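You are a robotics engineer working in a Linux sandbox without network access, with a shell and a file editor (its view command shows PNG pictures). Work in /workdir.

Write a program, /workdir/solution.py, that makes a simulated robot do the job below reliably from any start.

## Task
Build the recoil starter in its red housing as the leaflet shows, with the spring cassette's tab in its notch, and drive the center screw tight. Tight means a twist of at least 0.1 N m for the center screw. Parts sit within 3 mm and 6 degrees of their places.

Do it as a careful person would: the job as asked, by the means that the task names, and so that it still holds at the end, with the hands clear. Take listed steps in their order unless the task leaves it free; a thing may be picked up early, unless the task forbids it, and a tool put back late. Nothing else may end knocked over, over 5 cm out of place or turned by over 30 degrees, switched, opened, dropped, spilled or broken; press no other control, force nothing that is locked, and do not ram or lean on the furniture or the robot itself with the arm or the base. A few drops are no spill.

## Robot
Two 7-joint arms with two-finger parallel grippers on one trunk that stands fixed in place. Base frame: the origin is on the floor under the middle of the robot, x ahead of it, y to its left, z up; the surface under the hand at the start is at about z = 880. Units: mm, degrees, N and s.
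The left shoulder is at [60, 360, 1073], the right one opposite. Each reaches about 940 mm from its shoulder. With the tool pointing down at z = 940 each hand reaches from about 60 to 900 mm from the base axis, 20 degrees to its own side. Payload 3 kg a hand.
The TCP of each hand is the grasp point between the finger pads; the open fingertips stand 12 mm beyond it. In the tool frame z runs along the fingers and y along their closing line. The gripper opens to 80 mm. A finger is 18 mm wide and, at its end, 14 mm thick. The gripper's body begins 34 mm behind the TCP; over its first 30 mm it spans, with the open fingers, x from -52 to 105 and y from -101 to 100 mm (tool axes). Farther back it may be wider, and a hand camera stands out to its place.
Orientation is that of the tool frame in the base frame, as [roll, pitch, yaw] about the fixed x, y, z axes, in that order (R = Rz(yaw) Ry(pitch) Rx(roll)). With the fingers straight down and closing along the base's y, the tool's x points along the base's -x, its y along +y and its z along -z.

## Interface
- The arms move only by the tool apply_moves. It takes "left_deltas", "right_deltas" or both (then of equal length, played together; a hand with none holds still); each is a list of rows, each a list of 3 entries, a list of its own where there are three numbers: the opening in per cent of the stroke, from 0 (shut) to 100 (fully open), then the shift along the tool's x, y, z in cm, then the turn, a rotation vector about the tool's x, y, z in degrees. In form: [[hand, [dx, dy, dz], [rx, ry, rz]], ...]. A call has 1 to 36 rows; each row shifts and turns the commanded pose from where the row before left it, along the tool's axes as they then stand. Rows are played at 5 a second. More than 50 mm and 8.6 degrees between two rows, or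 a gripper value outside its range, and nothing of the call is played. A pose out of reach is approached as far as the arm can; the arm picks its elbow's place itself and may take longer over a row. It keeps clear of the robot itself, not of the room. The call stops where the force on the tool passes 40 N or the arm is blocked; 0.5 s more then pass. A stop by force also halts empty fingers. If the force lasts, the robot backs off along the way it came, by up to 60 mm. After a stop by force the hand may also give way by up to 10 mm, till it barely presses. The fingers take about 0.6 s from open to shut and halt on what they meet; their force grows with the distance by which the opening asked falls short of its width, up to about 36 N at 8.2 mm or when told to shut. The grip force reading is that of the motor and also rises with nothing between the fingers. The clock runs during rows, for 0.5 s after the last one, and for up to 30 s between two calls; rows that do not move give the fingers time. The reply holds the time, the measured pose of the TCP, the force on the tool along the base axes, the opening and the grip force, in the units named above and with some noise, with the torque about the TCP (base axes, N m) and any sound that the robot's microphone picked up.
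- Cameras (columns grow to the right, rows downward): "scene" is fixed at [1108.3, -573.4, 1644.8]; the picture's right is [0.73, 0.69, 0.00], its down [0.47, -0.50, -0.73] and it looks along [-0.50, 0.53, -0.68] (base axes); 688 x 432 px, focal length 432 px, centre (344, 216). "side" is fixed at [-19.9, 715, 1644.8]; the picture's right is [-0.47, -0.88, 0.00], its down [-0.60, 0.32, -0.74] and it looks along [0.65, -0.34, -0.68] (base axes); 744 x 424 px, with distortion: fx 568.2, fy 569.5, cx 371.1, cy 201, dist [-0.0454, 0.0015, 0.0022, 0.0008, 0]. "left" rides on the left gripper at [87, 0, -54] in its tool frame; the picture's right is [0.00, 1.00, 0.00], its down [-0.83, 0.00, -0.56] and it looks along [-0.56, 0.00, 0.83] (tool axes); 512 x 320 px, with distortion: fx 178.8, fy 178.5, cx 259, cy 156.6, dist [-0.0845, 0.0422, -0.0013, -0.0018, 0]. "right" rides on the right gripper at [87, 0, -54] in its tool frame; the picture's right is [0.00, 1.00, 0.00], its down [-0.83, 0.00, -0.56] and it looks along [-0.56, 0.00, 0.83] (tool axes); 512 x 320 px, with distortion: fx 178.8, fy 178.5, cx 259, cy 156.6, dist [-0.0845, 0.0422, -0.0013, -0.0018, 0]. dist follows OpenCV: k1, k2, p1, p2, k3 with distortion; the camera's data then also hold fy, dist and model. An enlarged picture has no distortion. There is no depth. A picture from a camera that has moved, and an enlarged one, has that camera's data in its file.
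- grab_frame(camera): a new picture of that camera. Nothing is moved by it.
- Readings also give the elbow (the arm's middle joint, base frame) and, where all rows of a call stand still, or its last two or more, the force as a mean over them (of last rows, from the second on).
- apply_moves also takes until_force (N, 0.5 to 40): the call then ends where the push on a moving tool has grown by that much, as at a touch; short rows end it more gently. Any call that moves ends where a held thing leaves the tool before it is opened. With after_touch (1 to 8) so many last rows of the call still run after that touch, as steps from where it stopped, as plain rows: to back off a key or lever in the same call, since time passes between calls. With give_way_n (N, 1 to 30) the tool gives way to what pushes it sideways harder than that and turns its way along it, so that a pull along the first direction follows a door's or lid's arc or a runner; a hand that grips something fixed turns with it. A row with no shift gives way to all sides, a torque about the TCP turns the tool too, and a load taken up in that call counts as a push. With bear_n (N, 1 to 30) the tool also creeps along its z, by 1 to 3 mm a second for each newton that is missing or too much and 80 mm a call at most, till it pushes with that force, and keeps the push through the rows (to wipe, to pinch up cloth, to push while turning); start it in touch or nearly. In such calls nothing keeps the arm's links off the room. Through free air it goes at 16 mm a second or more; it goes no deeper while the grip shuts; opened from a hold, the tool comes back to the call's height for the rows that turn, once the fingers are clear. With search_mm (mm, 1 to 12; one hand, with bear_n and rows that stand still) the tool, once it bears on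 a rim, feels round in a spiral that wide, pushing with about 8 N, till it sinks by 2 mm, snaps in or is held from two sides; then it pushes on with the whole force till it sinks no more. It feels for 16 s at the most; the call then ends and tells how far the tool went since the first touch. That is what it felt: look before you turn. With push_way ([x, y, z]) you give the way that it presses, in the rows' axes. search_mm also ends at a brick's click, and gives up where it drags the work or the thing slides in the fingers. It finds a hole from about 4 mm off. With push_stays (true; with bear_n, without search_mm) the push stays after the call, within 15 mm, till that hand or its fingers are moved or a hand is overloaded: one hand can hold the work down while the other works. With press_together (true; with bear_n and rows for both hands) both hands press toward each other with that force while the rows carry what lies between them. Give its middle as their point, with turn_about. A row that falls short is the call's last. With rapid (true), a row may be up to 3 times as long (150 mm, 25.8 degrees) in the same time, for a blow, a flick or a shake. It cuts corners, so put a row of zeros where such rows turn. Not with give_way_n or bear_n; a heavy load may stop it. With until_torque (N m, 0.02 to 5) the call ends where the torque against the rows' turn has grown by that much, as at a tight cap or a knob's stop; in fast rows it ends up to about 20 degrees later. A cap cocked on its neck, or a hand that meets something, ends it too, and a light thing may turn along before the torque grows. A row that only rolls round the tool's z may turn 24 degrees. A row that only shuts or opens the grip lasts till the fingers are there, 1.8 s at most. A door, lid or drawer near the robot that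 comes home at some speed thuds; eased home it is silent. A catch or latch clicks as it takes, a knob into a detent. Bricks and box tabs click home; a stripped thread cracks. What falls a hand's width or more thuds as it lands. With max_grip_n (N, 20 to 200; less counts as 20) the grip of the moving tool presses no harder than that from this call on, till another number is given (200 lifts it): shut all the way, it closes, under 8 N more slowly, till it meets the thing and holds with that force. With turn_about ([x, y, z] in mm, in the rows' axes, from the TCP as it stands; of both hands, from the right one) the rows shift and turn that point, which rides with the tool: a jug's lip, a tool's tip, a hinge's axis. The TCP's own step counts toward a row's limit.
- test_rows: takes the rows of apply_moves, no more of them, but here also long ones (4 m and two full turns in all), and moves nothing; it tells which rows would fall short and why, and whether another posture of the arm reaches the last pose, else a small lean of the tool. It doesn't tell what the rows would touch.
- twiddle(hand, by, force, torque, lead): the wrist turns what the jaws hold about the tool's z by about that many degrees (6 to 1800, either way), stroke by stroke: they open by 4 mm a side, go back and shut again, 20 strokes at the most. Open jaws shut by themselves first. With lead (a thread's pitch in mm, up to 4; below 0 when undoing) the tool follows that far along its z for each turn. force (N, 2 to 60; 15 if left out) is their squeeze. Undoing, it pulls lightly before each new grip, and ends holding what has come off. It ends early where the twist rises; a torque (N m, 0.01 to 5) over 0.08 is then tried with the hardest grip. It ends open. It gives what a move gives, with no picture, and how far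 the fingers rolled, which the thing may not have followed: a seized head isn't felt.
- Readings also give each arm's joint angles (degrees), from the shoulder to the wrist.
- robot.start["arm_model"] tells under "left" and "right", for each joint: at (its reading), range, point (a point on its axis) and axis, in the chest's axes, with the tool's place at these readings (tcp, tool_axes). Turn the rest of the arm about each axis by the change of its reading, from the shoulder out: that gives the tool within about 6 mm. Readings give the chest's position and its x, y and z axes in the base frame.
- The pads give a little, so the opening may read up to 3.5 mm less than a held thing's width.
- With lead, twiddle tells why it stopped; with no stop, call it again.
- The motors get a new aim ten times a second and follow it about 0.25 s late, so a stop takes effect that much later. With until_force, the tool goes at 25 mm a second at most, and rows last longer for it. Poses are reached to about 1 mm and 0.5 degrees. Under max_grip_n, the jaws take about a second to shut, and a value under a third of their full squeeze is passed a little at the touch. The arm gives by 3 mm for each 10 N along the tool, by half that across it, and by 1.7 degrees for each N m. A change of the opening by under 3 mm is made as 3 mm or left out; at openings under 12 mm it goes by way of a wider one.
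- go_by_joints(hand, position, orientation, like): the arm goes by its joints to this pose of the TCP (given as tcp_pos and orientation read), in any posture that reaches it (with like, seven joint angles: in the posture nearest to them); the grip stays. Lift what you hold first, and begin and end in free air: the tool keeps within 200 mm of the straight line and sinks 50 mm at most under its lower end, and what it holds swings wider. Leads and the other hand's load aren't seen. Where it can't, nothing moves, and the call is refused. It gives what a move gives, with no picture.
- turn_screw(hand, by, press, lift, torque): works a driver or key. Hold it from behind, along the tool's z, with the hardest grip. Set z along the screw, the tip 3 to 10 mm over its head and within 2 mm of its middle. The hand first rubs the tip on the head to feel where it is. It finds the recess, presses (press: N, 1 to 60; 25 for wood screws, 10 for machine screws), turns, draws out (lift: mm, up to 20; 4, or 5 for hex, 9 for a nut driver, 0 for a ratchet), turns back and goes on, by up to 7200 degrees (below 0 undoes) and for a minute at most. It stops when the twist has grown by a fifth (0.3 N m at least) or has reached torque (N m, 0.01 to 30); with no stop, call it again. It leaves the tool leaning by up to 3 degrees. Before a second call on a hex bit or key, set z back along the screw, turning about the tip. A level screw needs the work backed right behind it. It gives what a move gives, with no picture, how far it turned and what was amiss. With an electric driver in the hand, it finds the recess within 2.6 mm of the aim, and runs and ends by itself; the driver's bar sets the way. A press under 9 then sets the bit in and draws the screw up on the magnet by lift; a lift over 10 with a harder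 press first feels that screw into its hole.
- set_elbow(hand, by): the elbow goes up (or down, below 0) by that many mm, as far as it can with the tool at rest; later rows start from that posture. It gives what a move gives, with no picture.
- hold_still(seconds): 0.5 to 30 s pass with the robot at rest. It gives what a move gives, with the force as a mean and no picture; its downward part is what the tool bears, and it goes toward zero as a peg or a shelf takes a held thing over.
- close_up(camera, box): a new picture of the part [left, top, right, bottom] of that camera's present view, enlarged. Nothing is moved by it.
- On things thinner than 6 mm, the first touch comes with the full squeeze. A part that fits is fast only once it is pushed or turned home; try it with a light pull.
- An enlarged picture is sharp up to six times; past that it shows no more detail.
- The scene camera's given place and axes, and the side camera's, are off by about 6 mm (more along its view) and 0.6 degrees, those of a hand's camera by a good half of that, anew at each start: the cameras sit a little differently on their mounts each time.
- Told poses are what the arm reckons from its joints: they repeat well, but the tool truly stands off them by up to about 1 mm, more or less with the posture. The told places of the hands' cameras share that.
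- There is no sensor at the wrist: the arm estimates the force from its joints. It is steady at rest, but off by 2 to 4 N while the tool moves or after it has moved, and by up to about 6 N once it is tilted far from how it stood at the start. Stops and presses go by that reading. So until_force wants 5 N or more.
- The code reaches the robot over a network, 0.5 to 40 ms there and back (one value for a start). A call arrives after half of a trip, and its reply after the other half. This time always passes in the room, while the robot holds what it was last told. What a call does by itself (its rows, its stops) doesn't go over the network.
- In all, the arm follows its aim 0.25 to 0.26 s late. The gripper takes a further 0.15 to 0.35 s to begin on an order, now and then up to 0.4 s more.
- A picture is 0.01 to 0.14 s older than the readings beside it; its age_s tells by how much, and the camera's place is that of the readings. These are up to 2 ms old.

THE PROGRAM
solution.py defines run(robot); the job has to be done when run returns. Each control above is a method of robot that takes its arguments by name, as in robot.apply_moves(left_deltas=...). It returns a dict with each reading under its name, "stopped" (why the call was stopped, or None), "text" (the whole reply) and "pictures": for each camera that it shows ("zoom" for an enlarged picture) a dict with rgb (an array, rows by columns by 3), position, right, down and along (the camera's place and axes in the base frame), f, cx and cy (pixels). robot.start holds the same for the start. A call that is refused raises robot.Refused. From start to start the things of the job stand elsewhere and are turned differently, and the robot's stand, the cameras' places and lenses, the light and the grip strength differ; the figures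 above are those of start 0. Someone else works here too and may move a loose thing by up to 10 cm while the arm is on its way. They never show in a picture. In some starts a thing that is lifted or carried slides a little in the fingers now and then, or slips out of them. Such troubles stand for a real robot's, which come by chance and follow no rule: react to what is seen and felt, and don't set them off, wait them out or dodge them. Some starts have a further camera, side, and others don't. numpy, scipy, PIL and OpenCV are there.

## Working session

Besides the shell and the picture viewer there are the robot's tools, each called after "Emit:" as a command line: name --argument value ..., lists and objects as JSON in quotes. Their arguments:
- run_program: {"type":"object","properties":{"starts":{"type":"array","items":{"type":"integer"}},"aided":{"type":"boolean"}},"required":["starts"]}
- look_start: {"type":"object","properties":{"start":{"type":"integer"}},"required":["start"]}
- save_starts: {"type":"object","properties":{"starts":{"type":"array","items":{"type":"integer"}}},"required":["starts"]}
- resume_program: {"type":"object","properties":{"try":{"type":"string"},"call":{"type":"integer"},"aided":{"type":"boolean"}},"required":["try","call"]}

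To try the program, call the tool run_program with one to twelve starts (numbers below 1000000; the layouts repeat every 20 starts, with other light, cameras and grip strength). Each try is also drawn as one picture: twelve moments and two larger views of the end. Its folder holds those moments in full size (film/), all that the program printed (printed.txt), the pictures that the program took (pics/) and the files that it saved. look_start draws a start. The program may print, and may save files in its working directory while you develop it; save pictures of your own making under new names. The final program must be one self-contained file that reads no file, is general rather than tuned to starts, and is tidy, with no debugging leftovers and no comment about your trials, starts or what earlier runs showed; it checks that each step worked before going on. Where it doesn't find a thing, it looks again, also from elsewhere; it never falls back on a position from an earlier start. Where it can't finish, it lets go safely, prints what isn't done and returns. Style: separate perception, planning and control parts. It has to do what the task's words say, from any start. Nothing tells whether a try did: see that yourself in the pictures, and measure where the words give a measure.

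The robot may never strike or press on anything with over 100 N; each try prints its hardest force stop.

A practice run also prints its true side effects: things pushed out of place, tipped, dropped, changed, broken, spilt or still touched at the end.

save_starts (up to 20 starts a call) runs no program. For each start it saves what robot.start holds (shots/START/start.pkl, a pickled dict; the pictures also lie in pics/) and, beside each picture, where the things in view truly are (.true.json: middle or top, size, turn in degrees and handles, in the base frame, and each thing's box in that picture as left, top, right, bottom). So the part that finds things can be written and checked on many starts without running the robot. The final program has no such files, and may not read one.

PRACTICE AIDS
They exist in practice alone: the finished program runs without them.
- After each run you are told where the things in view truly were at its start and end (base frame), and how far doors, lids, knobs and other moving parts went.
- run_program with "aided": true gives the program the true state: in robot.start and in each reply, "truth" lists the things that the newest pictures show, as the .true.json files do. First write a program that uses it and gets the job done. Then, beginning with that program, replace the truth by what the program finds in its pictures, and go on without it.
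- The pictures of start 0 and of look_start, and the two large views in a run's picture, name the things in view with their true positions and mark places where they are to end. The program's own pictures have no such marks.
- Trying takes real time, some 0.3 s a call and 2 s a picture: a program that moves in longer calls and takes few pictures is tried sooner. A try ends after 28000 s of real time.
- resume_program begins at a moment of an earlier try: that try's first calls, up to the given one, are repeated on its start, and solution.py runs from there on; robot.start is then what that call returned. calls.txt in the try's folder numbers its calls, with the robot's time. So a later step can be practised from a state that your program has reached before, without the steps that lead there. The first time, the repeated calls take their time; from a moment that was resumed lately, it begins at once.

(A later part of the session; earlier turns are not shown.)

```bash
cd /workdir; ls; wc -l dev/src/*; cat dev/src/a_geometry.py dev/src/b_models.py
```

```text
dev
mont.py
pics
runs
shots
solution.py
start0
  251 dev/src/a_geometry.py
  240 dev/src/b_models.py
  358 dev/src/c_vision.py
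  421 dev/src/d_plan.py
  598 dev/src/e_control.py
 1868 total
"""Builds the recoil starter in its housing and drives the center screw tight.

The file has five parts: geometry, the models of the parts and of the hand,
perception, planning and control.  Units are mm, degrees, N and N m; a pose is
a 4 x 4 matrix, in the base frame unless its name says otherwise.
"""
import itertools
from contextlib import suppress
from dataclasses import dataclass, field
from functools import partial

import cv2
import numpy as np
from scipy.spatial.transform import Rotation

# ---------------------------------------------------------------------------
# Geometry
# ---------------------------------------------------------------------------

X, Y, UP = np.eye(3)
inverse = np.linalg.inv


def length(vectors):
    return np.linalg.norm(vectors, axis=-1)


def unit(vectors):
    return vectors / (length(vectors)[..., None] + 1e-12)


def wrapped(angle, middle=0.0):
    """The same angle, within half a turn of the middle."""
    return (angle - middle + 180) % 360 - 180 + middle


def heading(angle):
    """The level unit vector, or vectors, at this azimuth."""
    angle = np.radians(angle)
    return np.stack([np.cos(angle), np.sin(angle), 0 * angle], -1)


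def azimuth(vector):
    return np.degrees(np.arctan2(vector[..., 1], vector[..., 0]))


def angle_between(a, b):
    return np.degrees(np.arccos(np.clip(np.sum(unit(a) * unit(b), -1), -1, 1)))


def pose(position=(0, 0, 0), turn=(0, 0, 0)):
    """The pose, or poses, with this position and rotation vector."""
    position, turn = np.broadcast_arrays(np.asarray(position, float), np.asarray(turn, float))
    result = np.tile(np.eye(4), position.shape[:-1] + (1, 1))
    result[..., :3, :3] = Rotation.from_rotvec(np.radians(turn)).as_matrix()
    result[..., :3, 3] = position
    return result


def spun(angle):
    """A turn, or turns, about z."""
    return pose(turn=np.multiply.outer(angle, UP))


def origin(frame):
    return frame[..., :3, 3]


def axis(frame):
    return frame[..., :3, 2]


def turn_of(frame):
    return Rotation.from_matrix(frame[..., :3, :3]).as_rotvec(degrees=True)


def tilt_of(frame):
    return angle_between(axis(frame), UP)


def placed(frame, points):
    """Points given in a frame, in the frame's parent."""
    return np.asarray(points) @ np.swapaxes(frame[..., :3, :3], -1, -2) + origin(frame)[..., None, :]


def point_in(frame, point):
    return frame[..., :3, :3] @ np.asarray(point, float) + origin(frame)


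def shifted(frame, shift):
    return pose(shift) @ frame


def moved_to(frame, position):
    return shifted(frame, np.asarray(position, float) - origin(frame))


def turned(frame, turn, pivot):
    """The frame after a turn, given in its parent's axes, about the pivot."""
    return pose(pivot, turn) @ shifted(frame, -np.asarray(pivot, float))


def swing(start, end):
    """The shortest rotation vector that takes one direction to another."""
    return unit(np.cross(start, end) + 1e-9 * X) * angle_between(start, end)[..., None]


def levelled(frame, pivot=(0, 0, 0)):
    """The frame set upright about one of its own points."""
    return turned(frame, swing(axis(frame), UP), point_in(frame, pivot))


def difference(a, b):
    """The distance and the angle between two poses."""
    return length(origin(a) - origin(b)), length(turn_of(inverse(a) @ b))


def pointing_down(position, yaw=0.0, lean=0.0):
    """A tool pose; at yaw 0 the camera is on the -x side, and a lean lowers the camera."""
    return pose(position, yaw * UP) @ pose(turn=(180 - lean) * Y)


class Solid:
    """An outline in the xy plane, drawn out along z from low to high."""

    def __init__(self, low, high, centre, reach):
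        self.low, self.high, self.centre, self.reach = low, high, np.asarray(centre, float), reach

    def inset(self, xy):
        """How far inside the outline the points lie."""
        raise NotImplementedError

    def depth(self, points):
        """How far inside the solid the points lie; below 0 outside."""
        z = points[..., 2]
        return np.minimum(self.inset(points[..., :2]), np.minimum(z - self.low, self.high - z))

    def hides(self, points, eye):
        """Which of the points the solid hides from the eye."""
        rays = eye - points
        climb = np.where(np.abs(rays[:, 2]) < 1e-6, 1e-6, rays[:, 2])
        slab = np.sort(([self.low, self.high] - points[:, 2:]) / climb[:, None], axis=1)
        run = length(rays[:, :2]) + 1e-6
        nearest = np.sum((self.centre - points[:, :2]) * rays[:, :2], axis=1) / run ** 2
        enter = np.maximum(np.maximum(slab[:, 0], nearest - self.reach / run), 0)
        leave = np.minimum(np.minimum(slab[:, 1], nearest + self.reach / run), 1)
        shares = np.linspace(enter, leave, 20, axis=1)[..., None]
        return (enter < leave) & (self.depth(points[:, None] + shares * rays[:, None]).max(1) > 0.1)


class Round(Solid):
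    """A cylinder, or with a bore a tube."""

    def __init__(self, radius, low, high, bore=0.0, centre=(0, 0)):
        super().__init__(low, high, centre, radius)
        self.radius, self.bore = radius, bore

    def inset(self, xy):
        away = length(xy - self.centre)
        return np.minimum(self.radius - away, away - self.bore) if self.bore else self.radius - away


class Prism(Solid):
    """A convex prism with its corners in order, either way round."""

    def __init__(self, corners, low, high):
        self.corners = np.array(corners, float)
        centre = self.corners.mean(0)
        super().__init__(low, high, centre, length(self.corners - centre).max())
        sides = np.roll(self.corners, -1, 0) - self.corners
        self.normals = unit(sides[:, ::-1] * [1, -1])
        self.normals *= np.sign(np.sum((self.corners - centre) * self.normals, 1))[:, None]

    def inset(self, xy):
        return np.min(np.sum(self.corners * self.normals, 1) - xy @ self.normals.T, -1)


def box(x, y, z):
    """A prism from its spans along the three axes."""
    return Prism([(x[0], y[0]), (x[1], y[0]), (x[1], y[1]), (x[0], y[1])], *z)


def circle(radius, z, count, faces=(1, 1), centre=(0, 0), arc=(0, 360)):
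    """Edge samples on a circle.

    A sample is its point, its tangent and the normals of the two faces that
    meet there.  The faces are given as: outward (1), inward (-1) or no wall
    (0), and upward (1) or downward (-1).
    """
    outward = heading(arc[0] + (np.arange(count) + 0.5) / count * (arc[1] - arc[0]))
    points = outward * radius + [*centre, z]
    return np.stack([points, np.cross(UP, outward), faces[0] * outward, faces[1] * UP + 0 * outward], 1)


def line(start, end, count, first=UP, second=UP):
    """Edge samples on a straight edge between faces with these normals."""
    start, end = np.array(start, float), np.array(end, float)
    points = start + (np.arange(count)[:, None] + 1) / (count + 1) * (end - start)
    return np.stack(np.broadcast_arrays(points, unit(end - start), first, second), 1)


def outline(prism, z, side, spacing, sides=None):
    """Edge samples round a prism's upper (1) or lower (-1) face."""
    ends = np.roll(prism.corners, -1, 0)
    return np.vstack([line([*prism.corners[k], z], [*ends[k], z],
                           max(1, round(length(ends[k] - prism.corners[k]) / spacing)),
                           [*prism.normals[k], 0], side * UP)
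                      for k in sides or range(len(ends))])


def upright(prism, corner, count):
    """Edge samples along one corner of a prism."""
    xy = prism.corners[corner]
    return line([*xy, prism.low], [*xy, prism.high], count,
                [*prism.normals[corner - 1], 0], [*prism.normals[corner], 0])


class Shape:
    """A rigid thing: its solids, its sharp edges and the cylinders whose flanks show."""

    def __init__(self, solids, edges=(), flanks=()):
        self.solids, self.flanks = solids, flanks
        self.edges = np.vstack([np.zeros((0, 4, 3)), *edges])
        lows = np.min([[*(s.centre - s.reach), s.low] for s in solids], 0)
        highs = np.max([[*(s.centre + s.reach), s.high] for s in solids], 0)
        cloud = np.random.default_rng(0).uniform(lows, highs, (20000, 3))
        depths = self.depth(cloud)
        self.core, self.hull = cloud[depths > 0.5][:30], cloud[(depths > -0.3) & (depths < 0.3)][:500]
        self.middle = (self.hull.min(0) + self.hull.max(0)) / 2
        self.radius = length(self.hull - self.middle).max()

    def depth(self, points):
        return np.max([solid.depth(points) for solid in self.solids], 0)

    def hides(self, points, eye):
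        return np.any([solid.hides(points, eye) for solid in self.solids], 0)

    def contours(self, eyes, stride=1):
        """For each eye: points and tangents of all contours, and which of them face it."""
        edges = self.edges[::stride]
        points, tangents = (np.broadcast_to(edges[:, k], (len(eyes), len(edges), 3)) for k in (0, 1))
        facing = np.maximum(*(eyes @ edges[:, k].T - np.sum(edges[:, 0] * edges[:, k], 1) for k in (2, 3))) > 1
        pieces = [(points, tangents, facing)]
        for solid, count in self.flanks:
            away = eyes[:, :2] - solid.centre
            spread = np.degrees(np.arccos(np.minimum(solid.radius / length(away), 1)))
            heights = np.linspace(solid.low, solid.high, max(1, count // stride) + 2)[1:-1, None] * UP
            for sign in (-1, 1):
                flank = (heading(azimuth(away) + sign * spread) * solid.radius + [*solid.centre, 0])[:, None] + heights
                pieces.append((flank, UP + 0 * flank, (spread[:, None] + 0 * flank[..., 0]) > 60))
        return tuple(np.concatenate(piece, 1) for piece in zip(*pieces))


# ---------------------------------------------------------------------------
# Models of the hand and of the parts
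# ---------------------------------------------------------------------------

FINGERTIP = 12.0
FULL_OPENING = 80.0
FINGER_AXES = pose(turn=np.full(3, 120 / np.sqrt(3)))  # has its z along the tool's x


def finger_shape(opening):
    """Both fingers at an opening, as the hand camera sees them, in FINGER_AXES."""
    solids, edges = [], []
    for side in (-1, 1):
        def at(x, outward, z):
            return side * (opening / 2 + outward), z, x

        for corners in ([(0, -5.3), (0, 9.8), (14.2, 9.8), (14.2, -5.3)], [(8.2, -5.3), (15, -5.3), (36, -34), (20, -34)]):
            solids.append(Prism([at(0, *corner)[:2] for corner in corners], -8.6, 8.6))
        for start, end, count in (((8.7, 9.39, -5.37), (8.7, 9.39, 8), 12),
                                  ((8.7, 14.32, -5.37), (8.7, 14.28, 8), 8),
                                  ((8.7, 2, 9.67), (8.7, 13, 9.89), 10),
                                  ((8.7, 1.5, -5.37), (8.7, 7.5, -5.37), 6),
                                  ((8.7, 8.01, -5.37), (-8.7, 8.01, -5.37), 10),
                                  ((-8.7, 1, -5.39), (-8.7, 7, -5.47), 8)):
            edges.append(line(at(*start), at(*end), count))
    return Shape(solids, edges)


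def lattice(*values):
    return np.array(list(itertools.product(*values)), float)


def finger_points(opening):
    """Points all over both fingers, in the tool frame."""
    layers = [(7, 0, 12, FINGERTIP), *((8.7, 0, 14, z) for z in (10, 5, 0, -5)),
              (9.4, 9, 19, -10), (10, 11, 24, -15), (10.5, 14, 29, -21), (11, 18, 34, -28)]
    one = np.vstack([lattice(np.linspace(-half, half, 5), np.linspace(inner, outer, 3), (z,))
                     for half, inner, outer, z in layers]) + Y * opening / 2
    return np.vstack([one, one * [1, -1, 1]])


PALM = Shape([box((-52, 52), (-100, 100), (-95, -34)), box((52, 105), (-30, 30), (-80, -38)), Round(60, -220, -95)])
PALM_POINTS = np.vstack([lattice(np.linspace(-52, 52, 7), np.linspace(-100, 100, 11), (-34,)),
                         lattice((70, 88, 105), (-30, 0, 30), (-40,)),
                         lattice((-55, 0, 55), (-100, -50, 0, 50, 100), (-64,)),
                         lattice((-60, 0, 60), (-60, 0, 60), (-110, -160, -210))])


EARS = {angle: heading(angle)[:2] * 81.9 for angle in (0, 120, 240)}
PULL_HANDLE = heading(60) * 105 + heading(150) * np.linspace(-25, 25, 9)[:, None] + 20 * UP


def housing_shape():
    """The origin is under the post, on the board; the notch faces -x."""
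    post = Round(7.9, 5, 47)
    pull = Prism((heading(60) * [[98], [113], [113], [98]] + heading(150) * [[-35], [-35], [35], [35]])[:, :2], 5, 32)
    solids = [Round(74.9, 0, 5), Round(74.9, 5, 33.9, 71.2), Round(32.5, 5, 8.85, 28.6), post, Round(5, 46, 51.8), pull]
    edges = [circle(74.9, 33.9, 60), circle(71.2, 33.9, 60, (-1, 1)), circle(4.3, 52.15, 16), circle(3.05, 52.15, 12, (-1, 1)),
             circle(28.56, 8.85, 24, (-1, 1), arc=(-165, 165)), circle(32.5, 8.85, 24, arc=(-165, 165))]
    for angle, centre in EARS.items():
        solids += [Round(9.9, 30, 33.75, centre=centre), Round(3.5, 0, 38, centre=centre)]
        edges.append(circle(9.9, 33.75, 14, centre=centre, arc=(angle - 100, angle + 100)))
    for angle in range(0, 360, 15):
        edges += [line(*(heading(angle + side) * [[41.96], [64.91]] + 5.45 * UP), 2) for side in (-3.24, 3.24)]
        edges += [circle(radius, 5.45, 1, (0, 1), arc=(angle - 1, angle + 1)) for radius in (41.96, 64.91)]
    return Shape(solids, edges, [(post, 8)])


def cassette_shape():
    """The tab points along -x."""
    case, tab = Round(27.9, 0, 9.4, 8.6), box((-37.7, -26), (-4.55, 4.55), (0, 8.8))
    edges = [circle(27.87, 9.7, 40), circle(27.87, 0, 30, (1, -1)), circle(25.16, 10.1, 50, (0, 1)),
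             circle(10.07, 10.1, 20, (0, 1)), outline(tab, 8.8, 1, 1.2, (0, 2, 3)), upright(tab, 0, 3), upright(tab, 3, 3)]
    return Shape([case, tab], edges, [(case, 4)])


PAWL_HOLE = np.array([8.16, 18.92])


def reel_shape():
    ribs = [box(side * np.array(x), side * np.array(y), (22.75, 26.8))
            for side in (-1, 1) for x, y in (((-1, 9.2), (-26.8, -24.6)), ((7, 12), (-13.3, -11.1)))]
    solids = [Round(57.9, 0, 13.3, 8.3), Round(28.9, 13.3, 22.75, 8.3), *ribs]
    edges = [circle(57.9, 13.3, 80), circle(28.9, 22.75, 40), circle(8.32, 22.75, 20, (-1, 1))]
    return Shape(solids, edges + [circle(3.64, 22.75, 20, (-1, 1), side * PAWL_HOLE) for side in (-1, 1)])


def collar_shape():
    tube = Round(11.44, 0, 9.3, 8.59)
    edges = [circle(10.94, 9.67, 32), circle(9.13, 9.67, 28, (-1, 1)), circle(11.44, 0.3, 32, (1, -1)), circle(8.59, 0.3, 24, (-1, -1))]
    return Shape([tube], edges, [(tube, 6)])


def pawl_shape(with_pin):
    """The origin is where the pin leaves the body; the blade points along x."""
    heel, pin = Round(4.6, 0, 9.05), Round(3.5, -6.75, 0)
    blade = Prism([(0, -4.6), (24.95, -4.35), (19, 3.5), (0, 4.6)], 0, 9.05)
    edges = [upright(blade, 1, 6), upright(blade, 2, 4)]
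    for z, side in ((0, -1), (9.05, 1)):
        edges += [circle(4.6, z, 10, (1, side), arc=(90, 270)), outline(blade, z, side, 1.9, (0, 1, 2))]
    if with_pin:
        return Shape([heel, blade, pin], edges + [circle(3.5, -6.75, 14, (1, -1))], [(heel, 6), (pin, 6)])
    return Shape([heel, blade], edges, [(heel, 6)])


def plate_shape():
    hub = Round(12.9, 2.3, 10.6, 3.9)
    edges = [circle(26.9, 2, 60), circle(26.9, 0, 30, (0, -1)), circle(12.9, 10.9, 36), circle(3.95, 10.9, 16, (-1, 1))]
    return Shape([Round(26.9, 0, 2), hub], edges, [(hub, 4)])


def screw_shape(with_shank):
    """The origin is at the tip."""
    head, shank = Round(5.38, 13.7, 17.3), Round(3, 0, 13.7)
    edges = [circle(4.39, 17.8, 24), circle(5.38, 13.7, 24, (1, -1))]
    if with_shank:
        return Shape([head, shank], edges + [circle(3, 0.4, 14, (1, -1))], [(head, 4), (shank, 10)])
    return Shape([head], edges, [(head, 4)])


def driver_shape():
    """The origin is at the tip; z runs up the shaft."""
    flanks = [(Round(2.9, 4, 14.7), 10), (Round(2.7, 14.7, 100), 16), (Round(12.5, 106, 124), 8),
              (Round(15.3, 138, 146), 2), (Round(16.1, 156, 194), 14)]
    solids = [Round(2.4, 0.8, 100), Round(11.8, 101, 205), Round(15.3, 140, 200)]
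    edges = [circle(1, 0.6, 6, (1, -1)), circle(2.6, 14.75, 8, (1, 0)), circle(12.1, 125.6, 20, (1, 0)), circle(15.9, 191.3, 24, (1, 0))]
    return Shape(solids, edges, flanks)


# The board that the housing is pegged to, with its rack and the screwdriver's rails, in the housing's frame.
JOB_BOARD = Shape([box((-112, 112), (-345, 345), (-9, 0)), box((-18.5, 18.5), (-270.5, -129.5), (0, 13)),
                   box((-94, -91), (-204, -133), (0, 4.5)), box((-57, -54), (-204, -133), (0, 4.5))])
# A hand also keeps from under the housing's ears, and from beyond the board's ends, where tall things may stand.
KEEP_OUT = Shape([*(Round(10, 0, 34, centre=centre) for centre in EARS.values()),
                  *(box((-200, 200), span, (20, 400)) for span in ((405, 600), (-600, -405)))])


# Colours are judged against the fingers' white, by the logarithms of red over
# green, of green over blue and of green itself.

def red(redness, yellowness, lightness):
    return redness > 0.45


def green(redness, yellowness, lightness):
    return (redness < -0.15) & (yellowness > 0.12)


def yellow(redness, yellowness, lightness):
    return (yellowness > 0.27 + 1.05 * redness) & (redness > -0.06) & (redness < 0.5)


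def grey(redness, yellowness, lightness):
    return (np.abs(redness) < 0.13) & (np.abs(yellowness) < 0.16)


def black(redness, yellowness, lightness):
    return grey(redness, yellowness, lightness) & (lightness < -0.55)


def silver(redness, yellowness, lightness):
    return grey(redness, yellowness, lightness) & (lightness > -0.6)


def ivory(redness, yellowness, lightness):
    return (redness > -0.03) & (redness < 0.16) & (yellowness > -0.02) & (yellowness < 0.22) & (lightness > -0.75)


def steel_blue(redness, yellowness, lightness):
    return (redness < 0.02) & (redness > -0.2) & (yellowness < -0.03)


def handle_colours(*tones):
    return green(*tones) | grey(*tones)


@dataclass
class Jaw:
    """A way to pinch a part.

    It has the point between the pads, the closing direction (None: any across
    the part's axis), the width, how far the tool may lean from the axis, and
    a cost if it holds less well than another.
    """
    point: tuple
    direction: tuple
    width: float
    lean: float = 180
    cost: float = 0


@dataclass(eq=False)
class Part:
    """A kind of thing, and what the program knows about it."""
    name: str
    shape: Shape
    colour: object
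    period: float        # it is the same after this turn about z; 0 if it is round
    rests: list          # its own directions that may point up when it lies about
    jaws: list = ()
    entry: float = 0     # how far it slides in its fit until it is seated
    standing: Shape = None  # what shows of it when it stands upright, if that needs a hole
    mark: tuple = None   # colour, middle and radius of the patch by which it is spotted from afar

    def __post_init__(self):
        self.mark = self.mark or (self.colour, self.shape.middle, self.shape.radius)

    @property
    def small(self):
        return self.shape.radius < 20

    def at_rest(self, frame):
        """What shows of the part when it rests in this pose."""
        return self.standing if self.standing and tilt_of(frame) < 10 else self.shape


HOUSING = Part('housing', housing_shape(), red, 360, [UP], mark=(red, (0, 0, 20), 75))
CASSETTE = Part('spring cassette', cassette_shape(), steel_blue, 360, [UP], [Jaw((0, 0, 8), None, 56)], 47,
                mark=(steel_blue, (0, 0, 10), 25))
REEL = Part('rope reel', reel_shape(), black, 180, [UP], [Jaw((0, 0, 20.5), None, 57.8)], 37)
COLLAR = Part('friction collar', collar_shape(), ivory, 0, [UP, X],
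              [Jaw((0, 0, 8), None, 22.9), Jaw((10, 0, 4.8), UP, 9.6)], 14)
PAWL = Part('pawl', pawl_shape(True), yellow, 360, [UP, Y, -Y, -UP],
            [Jaw((10.2, -2.1, 7), heading(-10), 30, 30), Jaw((14, 0, 4.5), UP, 9.1), Jaw((0, 0, -4.5), None, 7),
             Jaw((14, 0, 8), Y, 8.6, cost=8)], 8,
            pawl_shape(False), mark=(yellow, (9, 0, 4), 10))
PLATE = Part('friction plate', plate_shape(), yellow, 0, [UP, -UP],
             [Jaw((0, 0, 9), None, 25.8), Jaw((0, 0, 1), None, 53.8, cost=4)], 4)
SCREW = Part('center screw', screw_shape(True), silver, 0, [UP, X + 0.17 * UP, -UP],
             [Jaw((0, 0, 16), None, 10.8), Jaw((0, 0, 4), None, 6)], 8, screw_shape(False), mark=(silver, (0, 0, 15), 6))
DRIVER = Part('screwdriver', driver_shape(), handle_colours, 0, [X + 0.05 * UP], [Jaw((0, 0, 168), None, 32.5)],
              mark=(green, (0, 0, 113), 12))

DRIVING_JAW = Jaw((0, 0, 168), None, 32.5, 50)

PLATE_TOP = 10.9
HEAD_UNDERSIDE, HEAD_TOP = 13.7, 17.8
PITCH = 1.0
```

```bash
cd /workdir; cat dev/src/d_plan.py
```

```text
# ---------------------------------------------------------------------------
# Planning: what is where, and which poses the hands take
# ---------------------------------------------------------------------------

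TABLE_HEIGHT = 880.0
LOOKOUT_HEIGHT = 170.0   # of the TCP over the board, for searching
CLEAR_HEIGHT = 80.0      # over the board, an empty hand passes all of the kit
SIDE_ROOM = 280.0        # a looking hand keeps within this to either side of the housing, and so over the board
APPROACH = 28.0          # from this far off a grasp gets its last look
STAND_OFF = 110.0        # from this far off a hand goes straight to the other one
STROKE = 96.0            # the driver's turn at one go
TIGHT = 0.35             # the twist that the screw is seen to bear in the end
LEANS = [*range(-180, -30, 10), *range(-30, 30, 5), *range(30, 180, 10)]
PAD_SPOTS = lattice((0, -3, 3, -6, 6), (2.5, 4, 5.5, 8))  # off the pad's middle line, and back from its tip


@dataclass(eq=False)
class Item:
    """One thing on the bench: its seat on another thing, and where it was last seen."""
    part: Part
    base: object = None
    seat: np.ndarray = None
    pose: np.ndarray = None
    seated: bool = False
    whereabouts: np.ndarray = None  # where to begin searching when it is not at its pose
    refused: list = field(default_factory=list)  # tool poses from which it could not be taken

    @property
    def middle(self):
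        return point_in(self.pose, self.part.shape.middle)

    def goal(self, like, exact=False):
        """Its seated pose; of equivalent ones, the one nearest to the given pose.

        The exact one is where it would be if its base sat just right, too.
        """
        base = self.base
        goal = (base.goal(base.pose) if exact and base.base else base.pose) @ self.seat
        spin = azimuth((inverse(goal) @ levelled(like))[:3, 0])
        period = self.part.period
        return goal @ spun(round(spin / period) * period if period else spin)

    def sits(self):
        if self.base is None:
            return True
        goal = self.goal(self.pose)
        away = length(self.middle - point_in(goal, self.part.shape.middle))
        return away < 2 and difference(goal, self.pose)[1] < 4 and self.base.sits()


class Bench:
    """The things of the job, in the leaflet's order."""

    def __init__(self):
        self.housing = Item(HOUSING, seated=True)
        self.cassette = Item(CASSETTE, self.housing, pose(5 * UP))
        self.reel = Item(REEL, self.housing, pose(15 * UP))
        self.collar = Item(COLLAR, self.housing, pose(38 * UP))
        self.pawls = [Item(PAWL, self.reel, spun(spin) @ pose([*-PAWL_HOLE, 22.75])) for spin in (0, 180)]
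        self.plate = Item(PLATE, self.housing, pose(48 * UP))
        self.screw = Item(SCREW, self.plate, pose(3 * UP))
        self.driver = Item(DRIVER)
        self.steps = [self.cassette, self.reel, self.collar, *self.pawls, self.plate, self.screw]
        self.items = [self.housing, *self.steps, self.driver]

    @property
    def level(self):
        """The height of the board."""
        return TABLE_HEIGHT if self.housing.pose is None else origin(self.housing.pose)[2]

    @property
    def top(self):
        """The height of what is built so far."""
        return max((origin(item.pose)[2] + item.part.shape.hull[:, 2].max() for item in self.items
                    if item.seated and item.pose is not None), default=self.level + CLEAR_HEIGHT)

    @property
    def thread_left(self):
        """The gap between the screw's head and the plate."""
        return max(0.0, origin(self.screw.pose)[2] + HEAD_UNDERSIDE - origin(self.plate.pose)[2] - PLATE_TOP)

    def share_out_pawls(self):
        """The pawl nearer to the housing goes in first."""
        poses = sorted((pawl.pose for pawl in self.pawls),
                       key=lambda frame: np.inf if frame is None else difference(frame, self.housing.pose)[0])
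        for pawl, frame in zip(self.pawls, poses):
            pawl.pose = frame

    def besides(self, *left_out):
        """The shapes and poses of the known things, but for these."""
        return [(item.part.shape, item.pose) for item in self.items if item.pose is not None and item not in left_out]

    def update_assembly(self, item, frame):
        """Takes a new pose of one seated thing; the others shift with it."""
        shift = origin(frame) - origin(item.pose)
        for other in self.items:
            if other.seated:
                other.pose = shifted(other.pose, shift)
        item.pose = frame


class Reach:
    """What one arm can reach, from the robot's own model of it."""

    def __init__(self, start, side):
        model = start['arm_model'][side]
        joints, pointing = np.array(model['point']), np.array(model['tool_axes'])[2]
        wrist = joints[4] - model['tcp']
        self.shoulder = np.array(start['chest position']) + joints[0] @ np.array(start['chest axes'])
        self.side = np.sign(joints[0][1])
        self.span = length(joints[3] - joints[0]) + length(joints[4] - joints[3])
        self.wrist_back, self.wrist_aside = abs(wrist @ pointing), length(np.cross(wrist, pointing))
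        self.sense = np.sign(np.dot(model['axis'][6], pointing))
        self.limits = model['range'][6]

    def _flange(self, position, pointing):
        """From the shoulder to the back of the hand, and its direction across the hand."""
        arm = position - self.wrist_back * pointing - self.shoulder
        return arm, unit(arm - np.sum(arm * pointing, -1, keepdims=True) * pointing)

    def margin(self, tools):
        """How much farther the arm could stretch."""
        arm, outward = self._flange(origin(tools), axis(tools))
        return self.span - length(arm - self.wrist_aside * outward)

    def twist(self, tools):
        """About what the last joint reads."""
        outward = self._flange(origin(tools), axis(tools))[1]
        across = np.einsum('...i,...ij->...j', outward, tools[..., :3, :3]) * [-1, 1, 0]
        return wrapped(self.sense * azimuth(across), np.mean(self.limits))

    def tool(self, position, pointing, twist):
        outward = self._flange(position, pointing)[1]
        x = -heading(self.sense * twist)[:2] @ [outward, np.cross(pointing, outward)]
        frame = pose(position)
        frame[:3, :3] = np.column_stack([x, np.cross(pointing, x), pointing])
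        return frame

    def strain(self, tools, rise=0.0):
        """A cost of holding the tool so and of rising from there; infinite out of reach."""
        margin = np.minimum(self.margin(tools), self.margin(shifted(tools, rise * UP)))
        twist = self.twist(tools)
        cost = (np.maximum(14 - margin, 0) / 8) ** 2 + (twist / 130) ** 2
        return np.where((margin > 2) & (twist > self.limits[0] + 2) & (twist < self.limits[1] - 2), cost, np.inf)

    def within(self, tool):
        """The tool pose, drawn toward the shoulder until it is in reach."""
        while self.margin(tool) < 3:
            tool = shifted(tool, unit(self.shoulder - origin(tool)) * [2, 2, 0])
        return tool

    def viewpoint(self, point, height, aside=0.0):
        """A tool pose at this height from which the camera sees the point clear of the fingers."""
        yaw = azimuth(point - self.shoulder)
        position = np.array([*point[:2], height]) + heading(yaw + 90) * aside
        return self.within(pointing_down(position, yaw - aside / 3))

    def route(self, start, end, floor, load=np.zeros((0, 3))):
        """Poses from start to end on which the hand and its load stay above the floor and the wrist unwinds."""
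        points = np.vstack([finger_points(FULL_OPENING), PALM_POINTS, load])
        twists = self.twist(start), self.twist(end)
        count = int(max(difference(start, end)[0] / 60, abs(twists[1] - twists[0]) / 24, angle_between(axis(start), axis(end)) / 12)) + 1
        route = []
        for share in np.linspace(0, 1, count + 1):
            position, pointing, twist = ((1 - share) * a + share * b for a, b in
                                         ((origin(start), origin(end)), (axis(start), axis(end)), twists))
            tool = self.tool(position, unit(pointing), twist)
            route.append(self.within(shifted(tool, max(0, floor - placed(tool, points)[:, 2].min()) * UP)))
        return route + [end]


def gaps(points, things, floor):
    """How far each point stays from the things and from the floor; 10 at most."""
    result = np.minimum(points[..., 2] - floor, 10)
    for shape, frame in things:
        near = length(points - point_in(frame, shape.middle)) < shape.radius + 10
        result[near] = np.minimum(result[near], -shape.depth(placed(inverse(frame), points[near])))
    return result


def clearance(tools, points, things, floor):
    """For each tool pose, the least gap of its points."""
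    return gaps(placed(tools, points), things, floor).min(-1, initial=10)


def open_for(width):
    """The opening with which the fingers go round something this wide."""
    return width + (12 if width > 20 else 8)


def lowest(shape, frame):
    return placed(frame, shape.hull)[:, 2].min()


def crowding(first, second, widths):
    """For pairs of grasps on one part, a cost of the hands being so near each other; infinite if they touch."""
    costs = 0
    for relative, (own, other) in ((inverse(first) @ second, widths), (inverse(second) @ first, widths[::-1])):
        hand = [(PALM, np.eye(4)), (finger_shape(own), FINGER_AXES)]
        fingers = clearance(relative, np.vstack([finger_points(other), finger_points(open_for(other))]), hand, -np.inf)
        palm = clearance(relative, PALM_POINTS, hand, -np.inf)
        costs += np.where((fingers > 1) & (palm > 6), (np.maximum(4 - fingers, 0) / 1.4) ** 2, np.inf)
    return costs


class Grasps:
    """All grasps by one jaw of a part: tool poses in the part's frame, by closing direction and kind."""

    def __init__(self, part, jaw):
        self.width = jaw.width
        closings = heading(np.arange(0, 360, 15)) if jaw.direction is None else np.outer((1, -1), jaw.direction)
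        pointing = X if abs(closings[0, 2]) > 0.9 else -UP
        square = pose(np.tile(jaw.point, (len(closings), 1)))
        square[:, :3, :3] = np.stack(np.broadcast_arrays(np.cross(closings, pointing), closings, pointing), -1)
        kinds = np.array([(lean, *spot) for lean in LEANS if abs(lean) <= jaw.lean for spot in PAD_SPOTS])
        lean, offset, depth = kinds.T
        self.tools = square[:, None] @ pose(turn=np.outer(lean, Y)) @ pose(np.outer(offset, X) + np.outer(depth - FINGERTIP, UP))
        self.costs = np.tile(jaw.cost + ((8 - depth) / 3.5) ** 2 + (offset / 3.5) ** 2, (len(closings), 1))
        self.itself = [(part.shape, np.eye(4))]

    def cost_at(self, reach, frame, things, floor, opening, rise, steepest):
        """A cost for each grasp with the part in this pose; infinite where it cannot be done."""
        tools = frame @ self.tools
        tilts = angle_between(axis(tools), -UP)
        costs = np.where(tilts <= steepest, self.costs + (tilts / 12) ** 2 + reach.strain(tools, rise), np.inf)
        open_ = np.isfinite(costs)
        tools = tools[open_]
        palm = np.minimum(clearance(tools, PALM_POINTS, things, floor), clearance(self.tools[open_], PALM_POINTS, self.itself, -np.inf))
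        fingers = np.minimum(clearance(tools, finger_points(opening), things, floor),
                             clearance(self.tools[open_], finger_points(self.width + 6), self.itself, -np.inf))
        fingers = np.minimum(fingers, clearance(tools, finger_points(self.width), things, floor))
        overhang = placed(tools, PALM_POINTS)[..., 0].max(-1, initial=-np.inf) - origin(tools)[:, 0]
        cramped = (np.maximum(3 - fingers, 0) / 1.4) ** 2 + ((10 - palm) / 4) ** 2 + (np.maximum(overhang - 60, 0) / 50) ** 2
        costs[open_] += np.where((fingers > 0.2) & (palm > 4), cramped, np.inf)
        return costs


@dataclass
class Transfer:
    """How a part gets from where it is to a goal: by which arm, held how, and let go in which pose."""
    side: str
    grasp: np.ndarray
    width: float
    goal: np.ndarray
    cost: float
    onward: object = None  # how the other hand goes on with it from that goal


def cheapest(options):
    return min((option for option in options if np.isfinite(option.cost)), key=lambda option: option.cost, default=None)


class Planner:
    def __init__(self, start, bench):
        self.bench = bench
        self.reach = {side: Reach(start, side) for side in ('left', 'right')}

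    def nearer_arm(self, point):
        return min(self.reach, key=lambda side: length(point - self.reach[side].shoulder))

    def beyond(self, point, room):
        """By how much the point lies farther to the left, or below 0 to the right, than this from the housing."""
        aside = point[1] - (0 if self.bench.housing.pose is None else origin(self.bench.housing.pose)[1])
        return aside - np.clip(aside, -room, room)

    def in_reach(self, point):
        return (point[0] > 300 and abs(self.beyond(point, SIDE_ROOM)) < 170
                and any(reach.margin(pointing_down(point)) > -40 for reach in self.reach.values()))

    @property
    def straight_ahead(self):
        return np.mean([reach.shoulder + 0.9 * reach.span * X for reach in self.reach.values()], 0)

    @property
    def open_spot(self):
        """A place on the table, before the board, where both hands have room."""
        housing = origin(self.bench.housing.pose)
        return np.array([housing[0] - 225, self.straight_ahead[1], housing[2] + JOB_BOARD.solids[0].low])

    def parking(self, side):
        reach = self.reach[side]
        return pointing_down([reach.shoulder[0] + 470, reach.shoulder[1] - reach.side * 50, self.bench.level + 200])

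    def lookouts(self, centre):
        """Places over which to search, from the centre outward, as far as an arm gets."""
        spots = np.array([*centre[:2], self.bench.level]) + lattice((0, -150, -300), (0, -190, 190, -380, 380, -570, 570), (0,))
        spots = [spot for spot in spots if spot[0] > 350 and abs(self.beyond(spot, SIDE_ROOM)) < 130]
        return sorted(spots, key=lambda spot: length((spot - centre)[:2]))

    def obstacles(self, item):
        return self.bench.besides(item) + [(shape, levelled(self.bench.housing.pose)) for shape in (JOB_BOARD, KEEP_OUT)]

    def floor_under(self, item, frame):
        return min(self.bench.level, lowest(item.part.at_rest(frame), frame))

    def taking(self, item, grasps, side):
        """The costs of taking the item from where it lies."""
        things, floor = self.obstacles(item), self.floor_under(item, item.pose)
        costs = grasps.cost_at(self.reach[side], item.pose, things, floor, open_for(grasps.width), APPROACH + 25, 48)
        for tool in item.refused:
            distance, angle = difference(tool, (item.pose @ grasps.tools).reshape(-1, 4, 4))
            costs += 6 * np.exp(-(distance / 4) ** 2 - (angle / 25) ** 2).reshape(costs.shape)
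        return costs

    def leaving(self, item, grasps, side, goal, steepest):
        """The costs of leaving the item at the goal; a round part may be spun, and the spins are given too."""
        rise = max(self.bench.top + 8 - lowest(item.part.shape, goal), 15)
        things, floor = self.obstacles(item), self.floor_under(item, goal)
        costs = grasps.cost_at(self.reach[side], goal, things, floor, grasps.width + 5, rise, steepest)
        spins = np.zeros(costs.shape)
        if item.part.period == 0:
            spins = (costs.argmin(0) - np.arange(len(costs))[:, None]) * 360 / len(costs)
            costs = np.broadcast_to(costs.min(0), costs.shape)
        return costs, spins

    def transfer(self, item, goal, steepest=30):
        """The best way for one hand to bring the item to the goal, if there is one."""
        options = []
        for jaw, side in itertools.product(item.part.jaws, self.reach):
            grasps = Grasps(item.part, jaw)
            costs = self.taking(item, grasps, side)
            if np.isfinite(costs).any():
                leaving, spins = self.leaving(item, grasps, side, goal, steepest)
                costs = costs + leaving
                best = np.unravel_index(costs.argmin(), costs.shape)
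                options.append(Transfer(side, grasps.tools[best], jaw.width, goal @ spun(spins[best]), costs[best]))
        return cheapest(options)

    def meeting(self, grasps):
        """The best pose for a part that both hands hold by these grasps, over the open spot, and its cost."""
        across = swing(axis(grasps['right']) - axis(grasps['left']), Y)
        frames = pose(self.open_spot * [1, 1, 0], np.outer(np.arange(0, 360, 10), Y)) @ pose(turn=across)
        depths = np.min([placed(frames @ grasp, PALM_POINTS)[..., 2].min(1) for grasp in grasps.values()], 0)
        frames = shifted(frames, np.outer(self.bench.level + 30 - np.minimum(depths, -30), UP))
        costs = -depths / 50
        for side, grasp in grasps.items():
            reach, tools = self.reach[side], frames @ grasp
            costs += reach.strain(tools) + (angle_between(axis(tools), -UP) / 40) ** 2
            costs += ((reach.twist(tools) - np.mean(reach.limits)) / 110) ** 6
        return frames[costs.argmin()], costs.min()

    def relay(self, item, goal):
        """The best way for one hand to take the item and pass it to the other, if there is one."""
        options, all_grasps = [], [Grasps(item.part, jaw) for jaw in item.part.jaws]
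        for giver, taker in itertools.permutations(self.reach):
            takings = [(grasps, self.taking(item, grasps, giver)) for grasps in all_grasps]
            leavings = [(grasps, *self.leaving(item, grasps, taker, goal, 30)) for grasps in all_grasps]
            for (first, taking), (second, leaving, spins) in itertools.product(takings, leavings):
                can, may = np.isfinite(taking), np.isfinite(leaving)
                gives, takes, spins = first.tools[can], second.tools[may], spins[may]
                costs = np.where(axis(gives) @ axis(takes).T < -0.25, taking[can][:, None] + leaving[may], np.inf)
                pairs = np.argsort(costs, axis=None)[:min(4000, np.isfinite(costs).sum())]
                i, k = np.divmod(pairs, max(len(takes), 1))
                costs = costs[i, k] + crowding(gives[i], takes[k], (first.width, second.width))
                for best in np.argsort(costs)[:min(40, np.isfinite(costs).sum())]:
                    give, take = gives[i[best]], takes[k[best]]
                    frame, cost = self.meeting({giver: give, taker: take})
                    options.append(Transfer(giver, give, first.width, frame, cost + costs[best],
                                            Transfer(taker, take, second.width, goal @ spun(spins[k[best]]), 0)))
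        return cheapest(options)

    def delivery(self, item):
        """How the item gets to its seat: by one hand if that is easy, else from hand to hand."""
        goal = item.goal(item.pose)
        direct = self.transfer(item, goal)
        return direct if direct and direct.cost < 35 else self.relay(item, goal) or direct

    def removal(self, item):
        """The best way to lay the item on the open spot, somewhat turned, if there is one."""
        foot = np.array([*item.middle[:2], lowest(item.part.shape, item.pose)])
        goals = [pose(self.open_spot, turn * UP) @ shifted(item.pose, -foot) for turn in (-40, 40)]
        return cheapest(filter(None, (self.transfer(item, goal, 48) for goal in goals)))

    def nudge(self, item):
        """The best straight push with shut fingers that brings the item into the open, if there is one."""
        things, floor = self.obstacles(item), lowest(item.part.shape, item.pose)
        body, hand = placed(item.pose, item.part.shape.hull[::5]), np.vstack([finger_points(0), PALM_POINTS])
        surroundings = item.middle + np.vstack([heading(np.arange(0, 360, 20)) * radius for radius in range(12, 48, 5)])
        runs, options = np.arange(0, 81, 8), []
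        for bearing in range(0, 360, 15):
            way, shifts = heading(bearing), pose(np.outer(runs, heading(bearing)))
            free = clearance(shifts, body[body[:, 2] > floor + 2], things, floor) > 0
            cramped = np.mean(gaps(placed(shifts, surroundings), things, floor) < 0, 1)
            drawback = 100 * cramped + runs / 60 + length(item.middle + origin(shifts) - self.open_spot) / 15
            for turn, aside in itertools.product(range(0, 360, 90), (0, -5, 5)):
                tool = pointing_down([*item.middle[:2], floor + FINGERTIP + 1.5] + aside * heading(bearing + 90), bearing + turn)
                tool = shifted(tool, way * ((body @ way).min() - (placed(tool, hand[hand[:, 2] > 0]) @ way).max() - 2))
                clear = free & (clearance(shifts @ tool, hand, things, floor) > 0.8)
                for side, reach in self.reach.items():
                    costs = np.maximum.accumulate(np.where(clear, reach.strain(shifts @ tool, 20), np.inf))
                    costs += np.maximum(20 - reach.margin(shifts @ pointing_down(item.middle)), 0) / 4
                    costs = np.where(runs > 20, costs + drawback + abs(aside) / 2, np.inf)
                    options.append(Transfer(side, inverse(item.pose) @ tool, 0, shifts[costs.argmin()] @ item.pose, costs.min()))
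        return cheapest(options)

    def over_screw(self, side):
        """The upright tool pose whose fingertips go round the screw's head."""
        head = point_in(self.bench.screw.pose, (HEAD_UNDERSIDE + 1.3) * UP)
        return pointing_down(head + FINGERTIP * UP, azimuth(head - self.reach[side].shoulder))

    def driving(self):
        """The best way to take the driver and stand it on the screw, at the start of a stroke."""
        head, options = point_in(self.bench.screw.pose, HEAD_TOP * UP), []
        grasps = Grasps(DRIVER, DRIVING_JAW)
        for side, reach in self.reach.items():
            costs = self.taking(self.bench.driver, grasps, side)
            grasp = grasps.tools[np.unravel_index(costs.argmin(), costs.shape)]
            yaw = azimuth(head - reach.shoulder) - 15 * reach.side + STROKE / 2
            goal = pose(head) @ spun(yaw - azimuth(axis(grasp)))
            strain = reach.strain(goal @ spun([0, -STROKE]) @ grasp, 20).sum()
            options.append(Transfer(side, grasp, DRIVING_JAW.width, goal, costs.min() + strain))
        return cheapest(options)

    def side_views(self, side, point):
        """Two tool poses from which a hand sees a point that the other hand stands over."""
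        reach = self.reach[side]
        bearings = azimuth(reach.shoulder - point) - reach.side * np.array([15, 52])
        return [reach.within(pointing_down(point + heading(bearing) * away + 80 * UP, bearing + 180, 12))
                for bearing, away in zip(bearings, (160, 190))]
```

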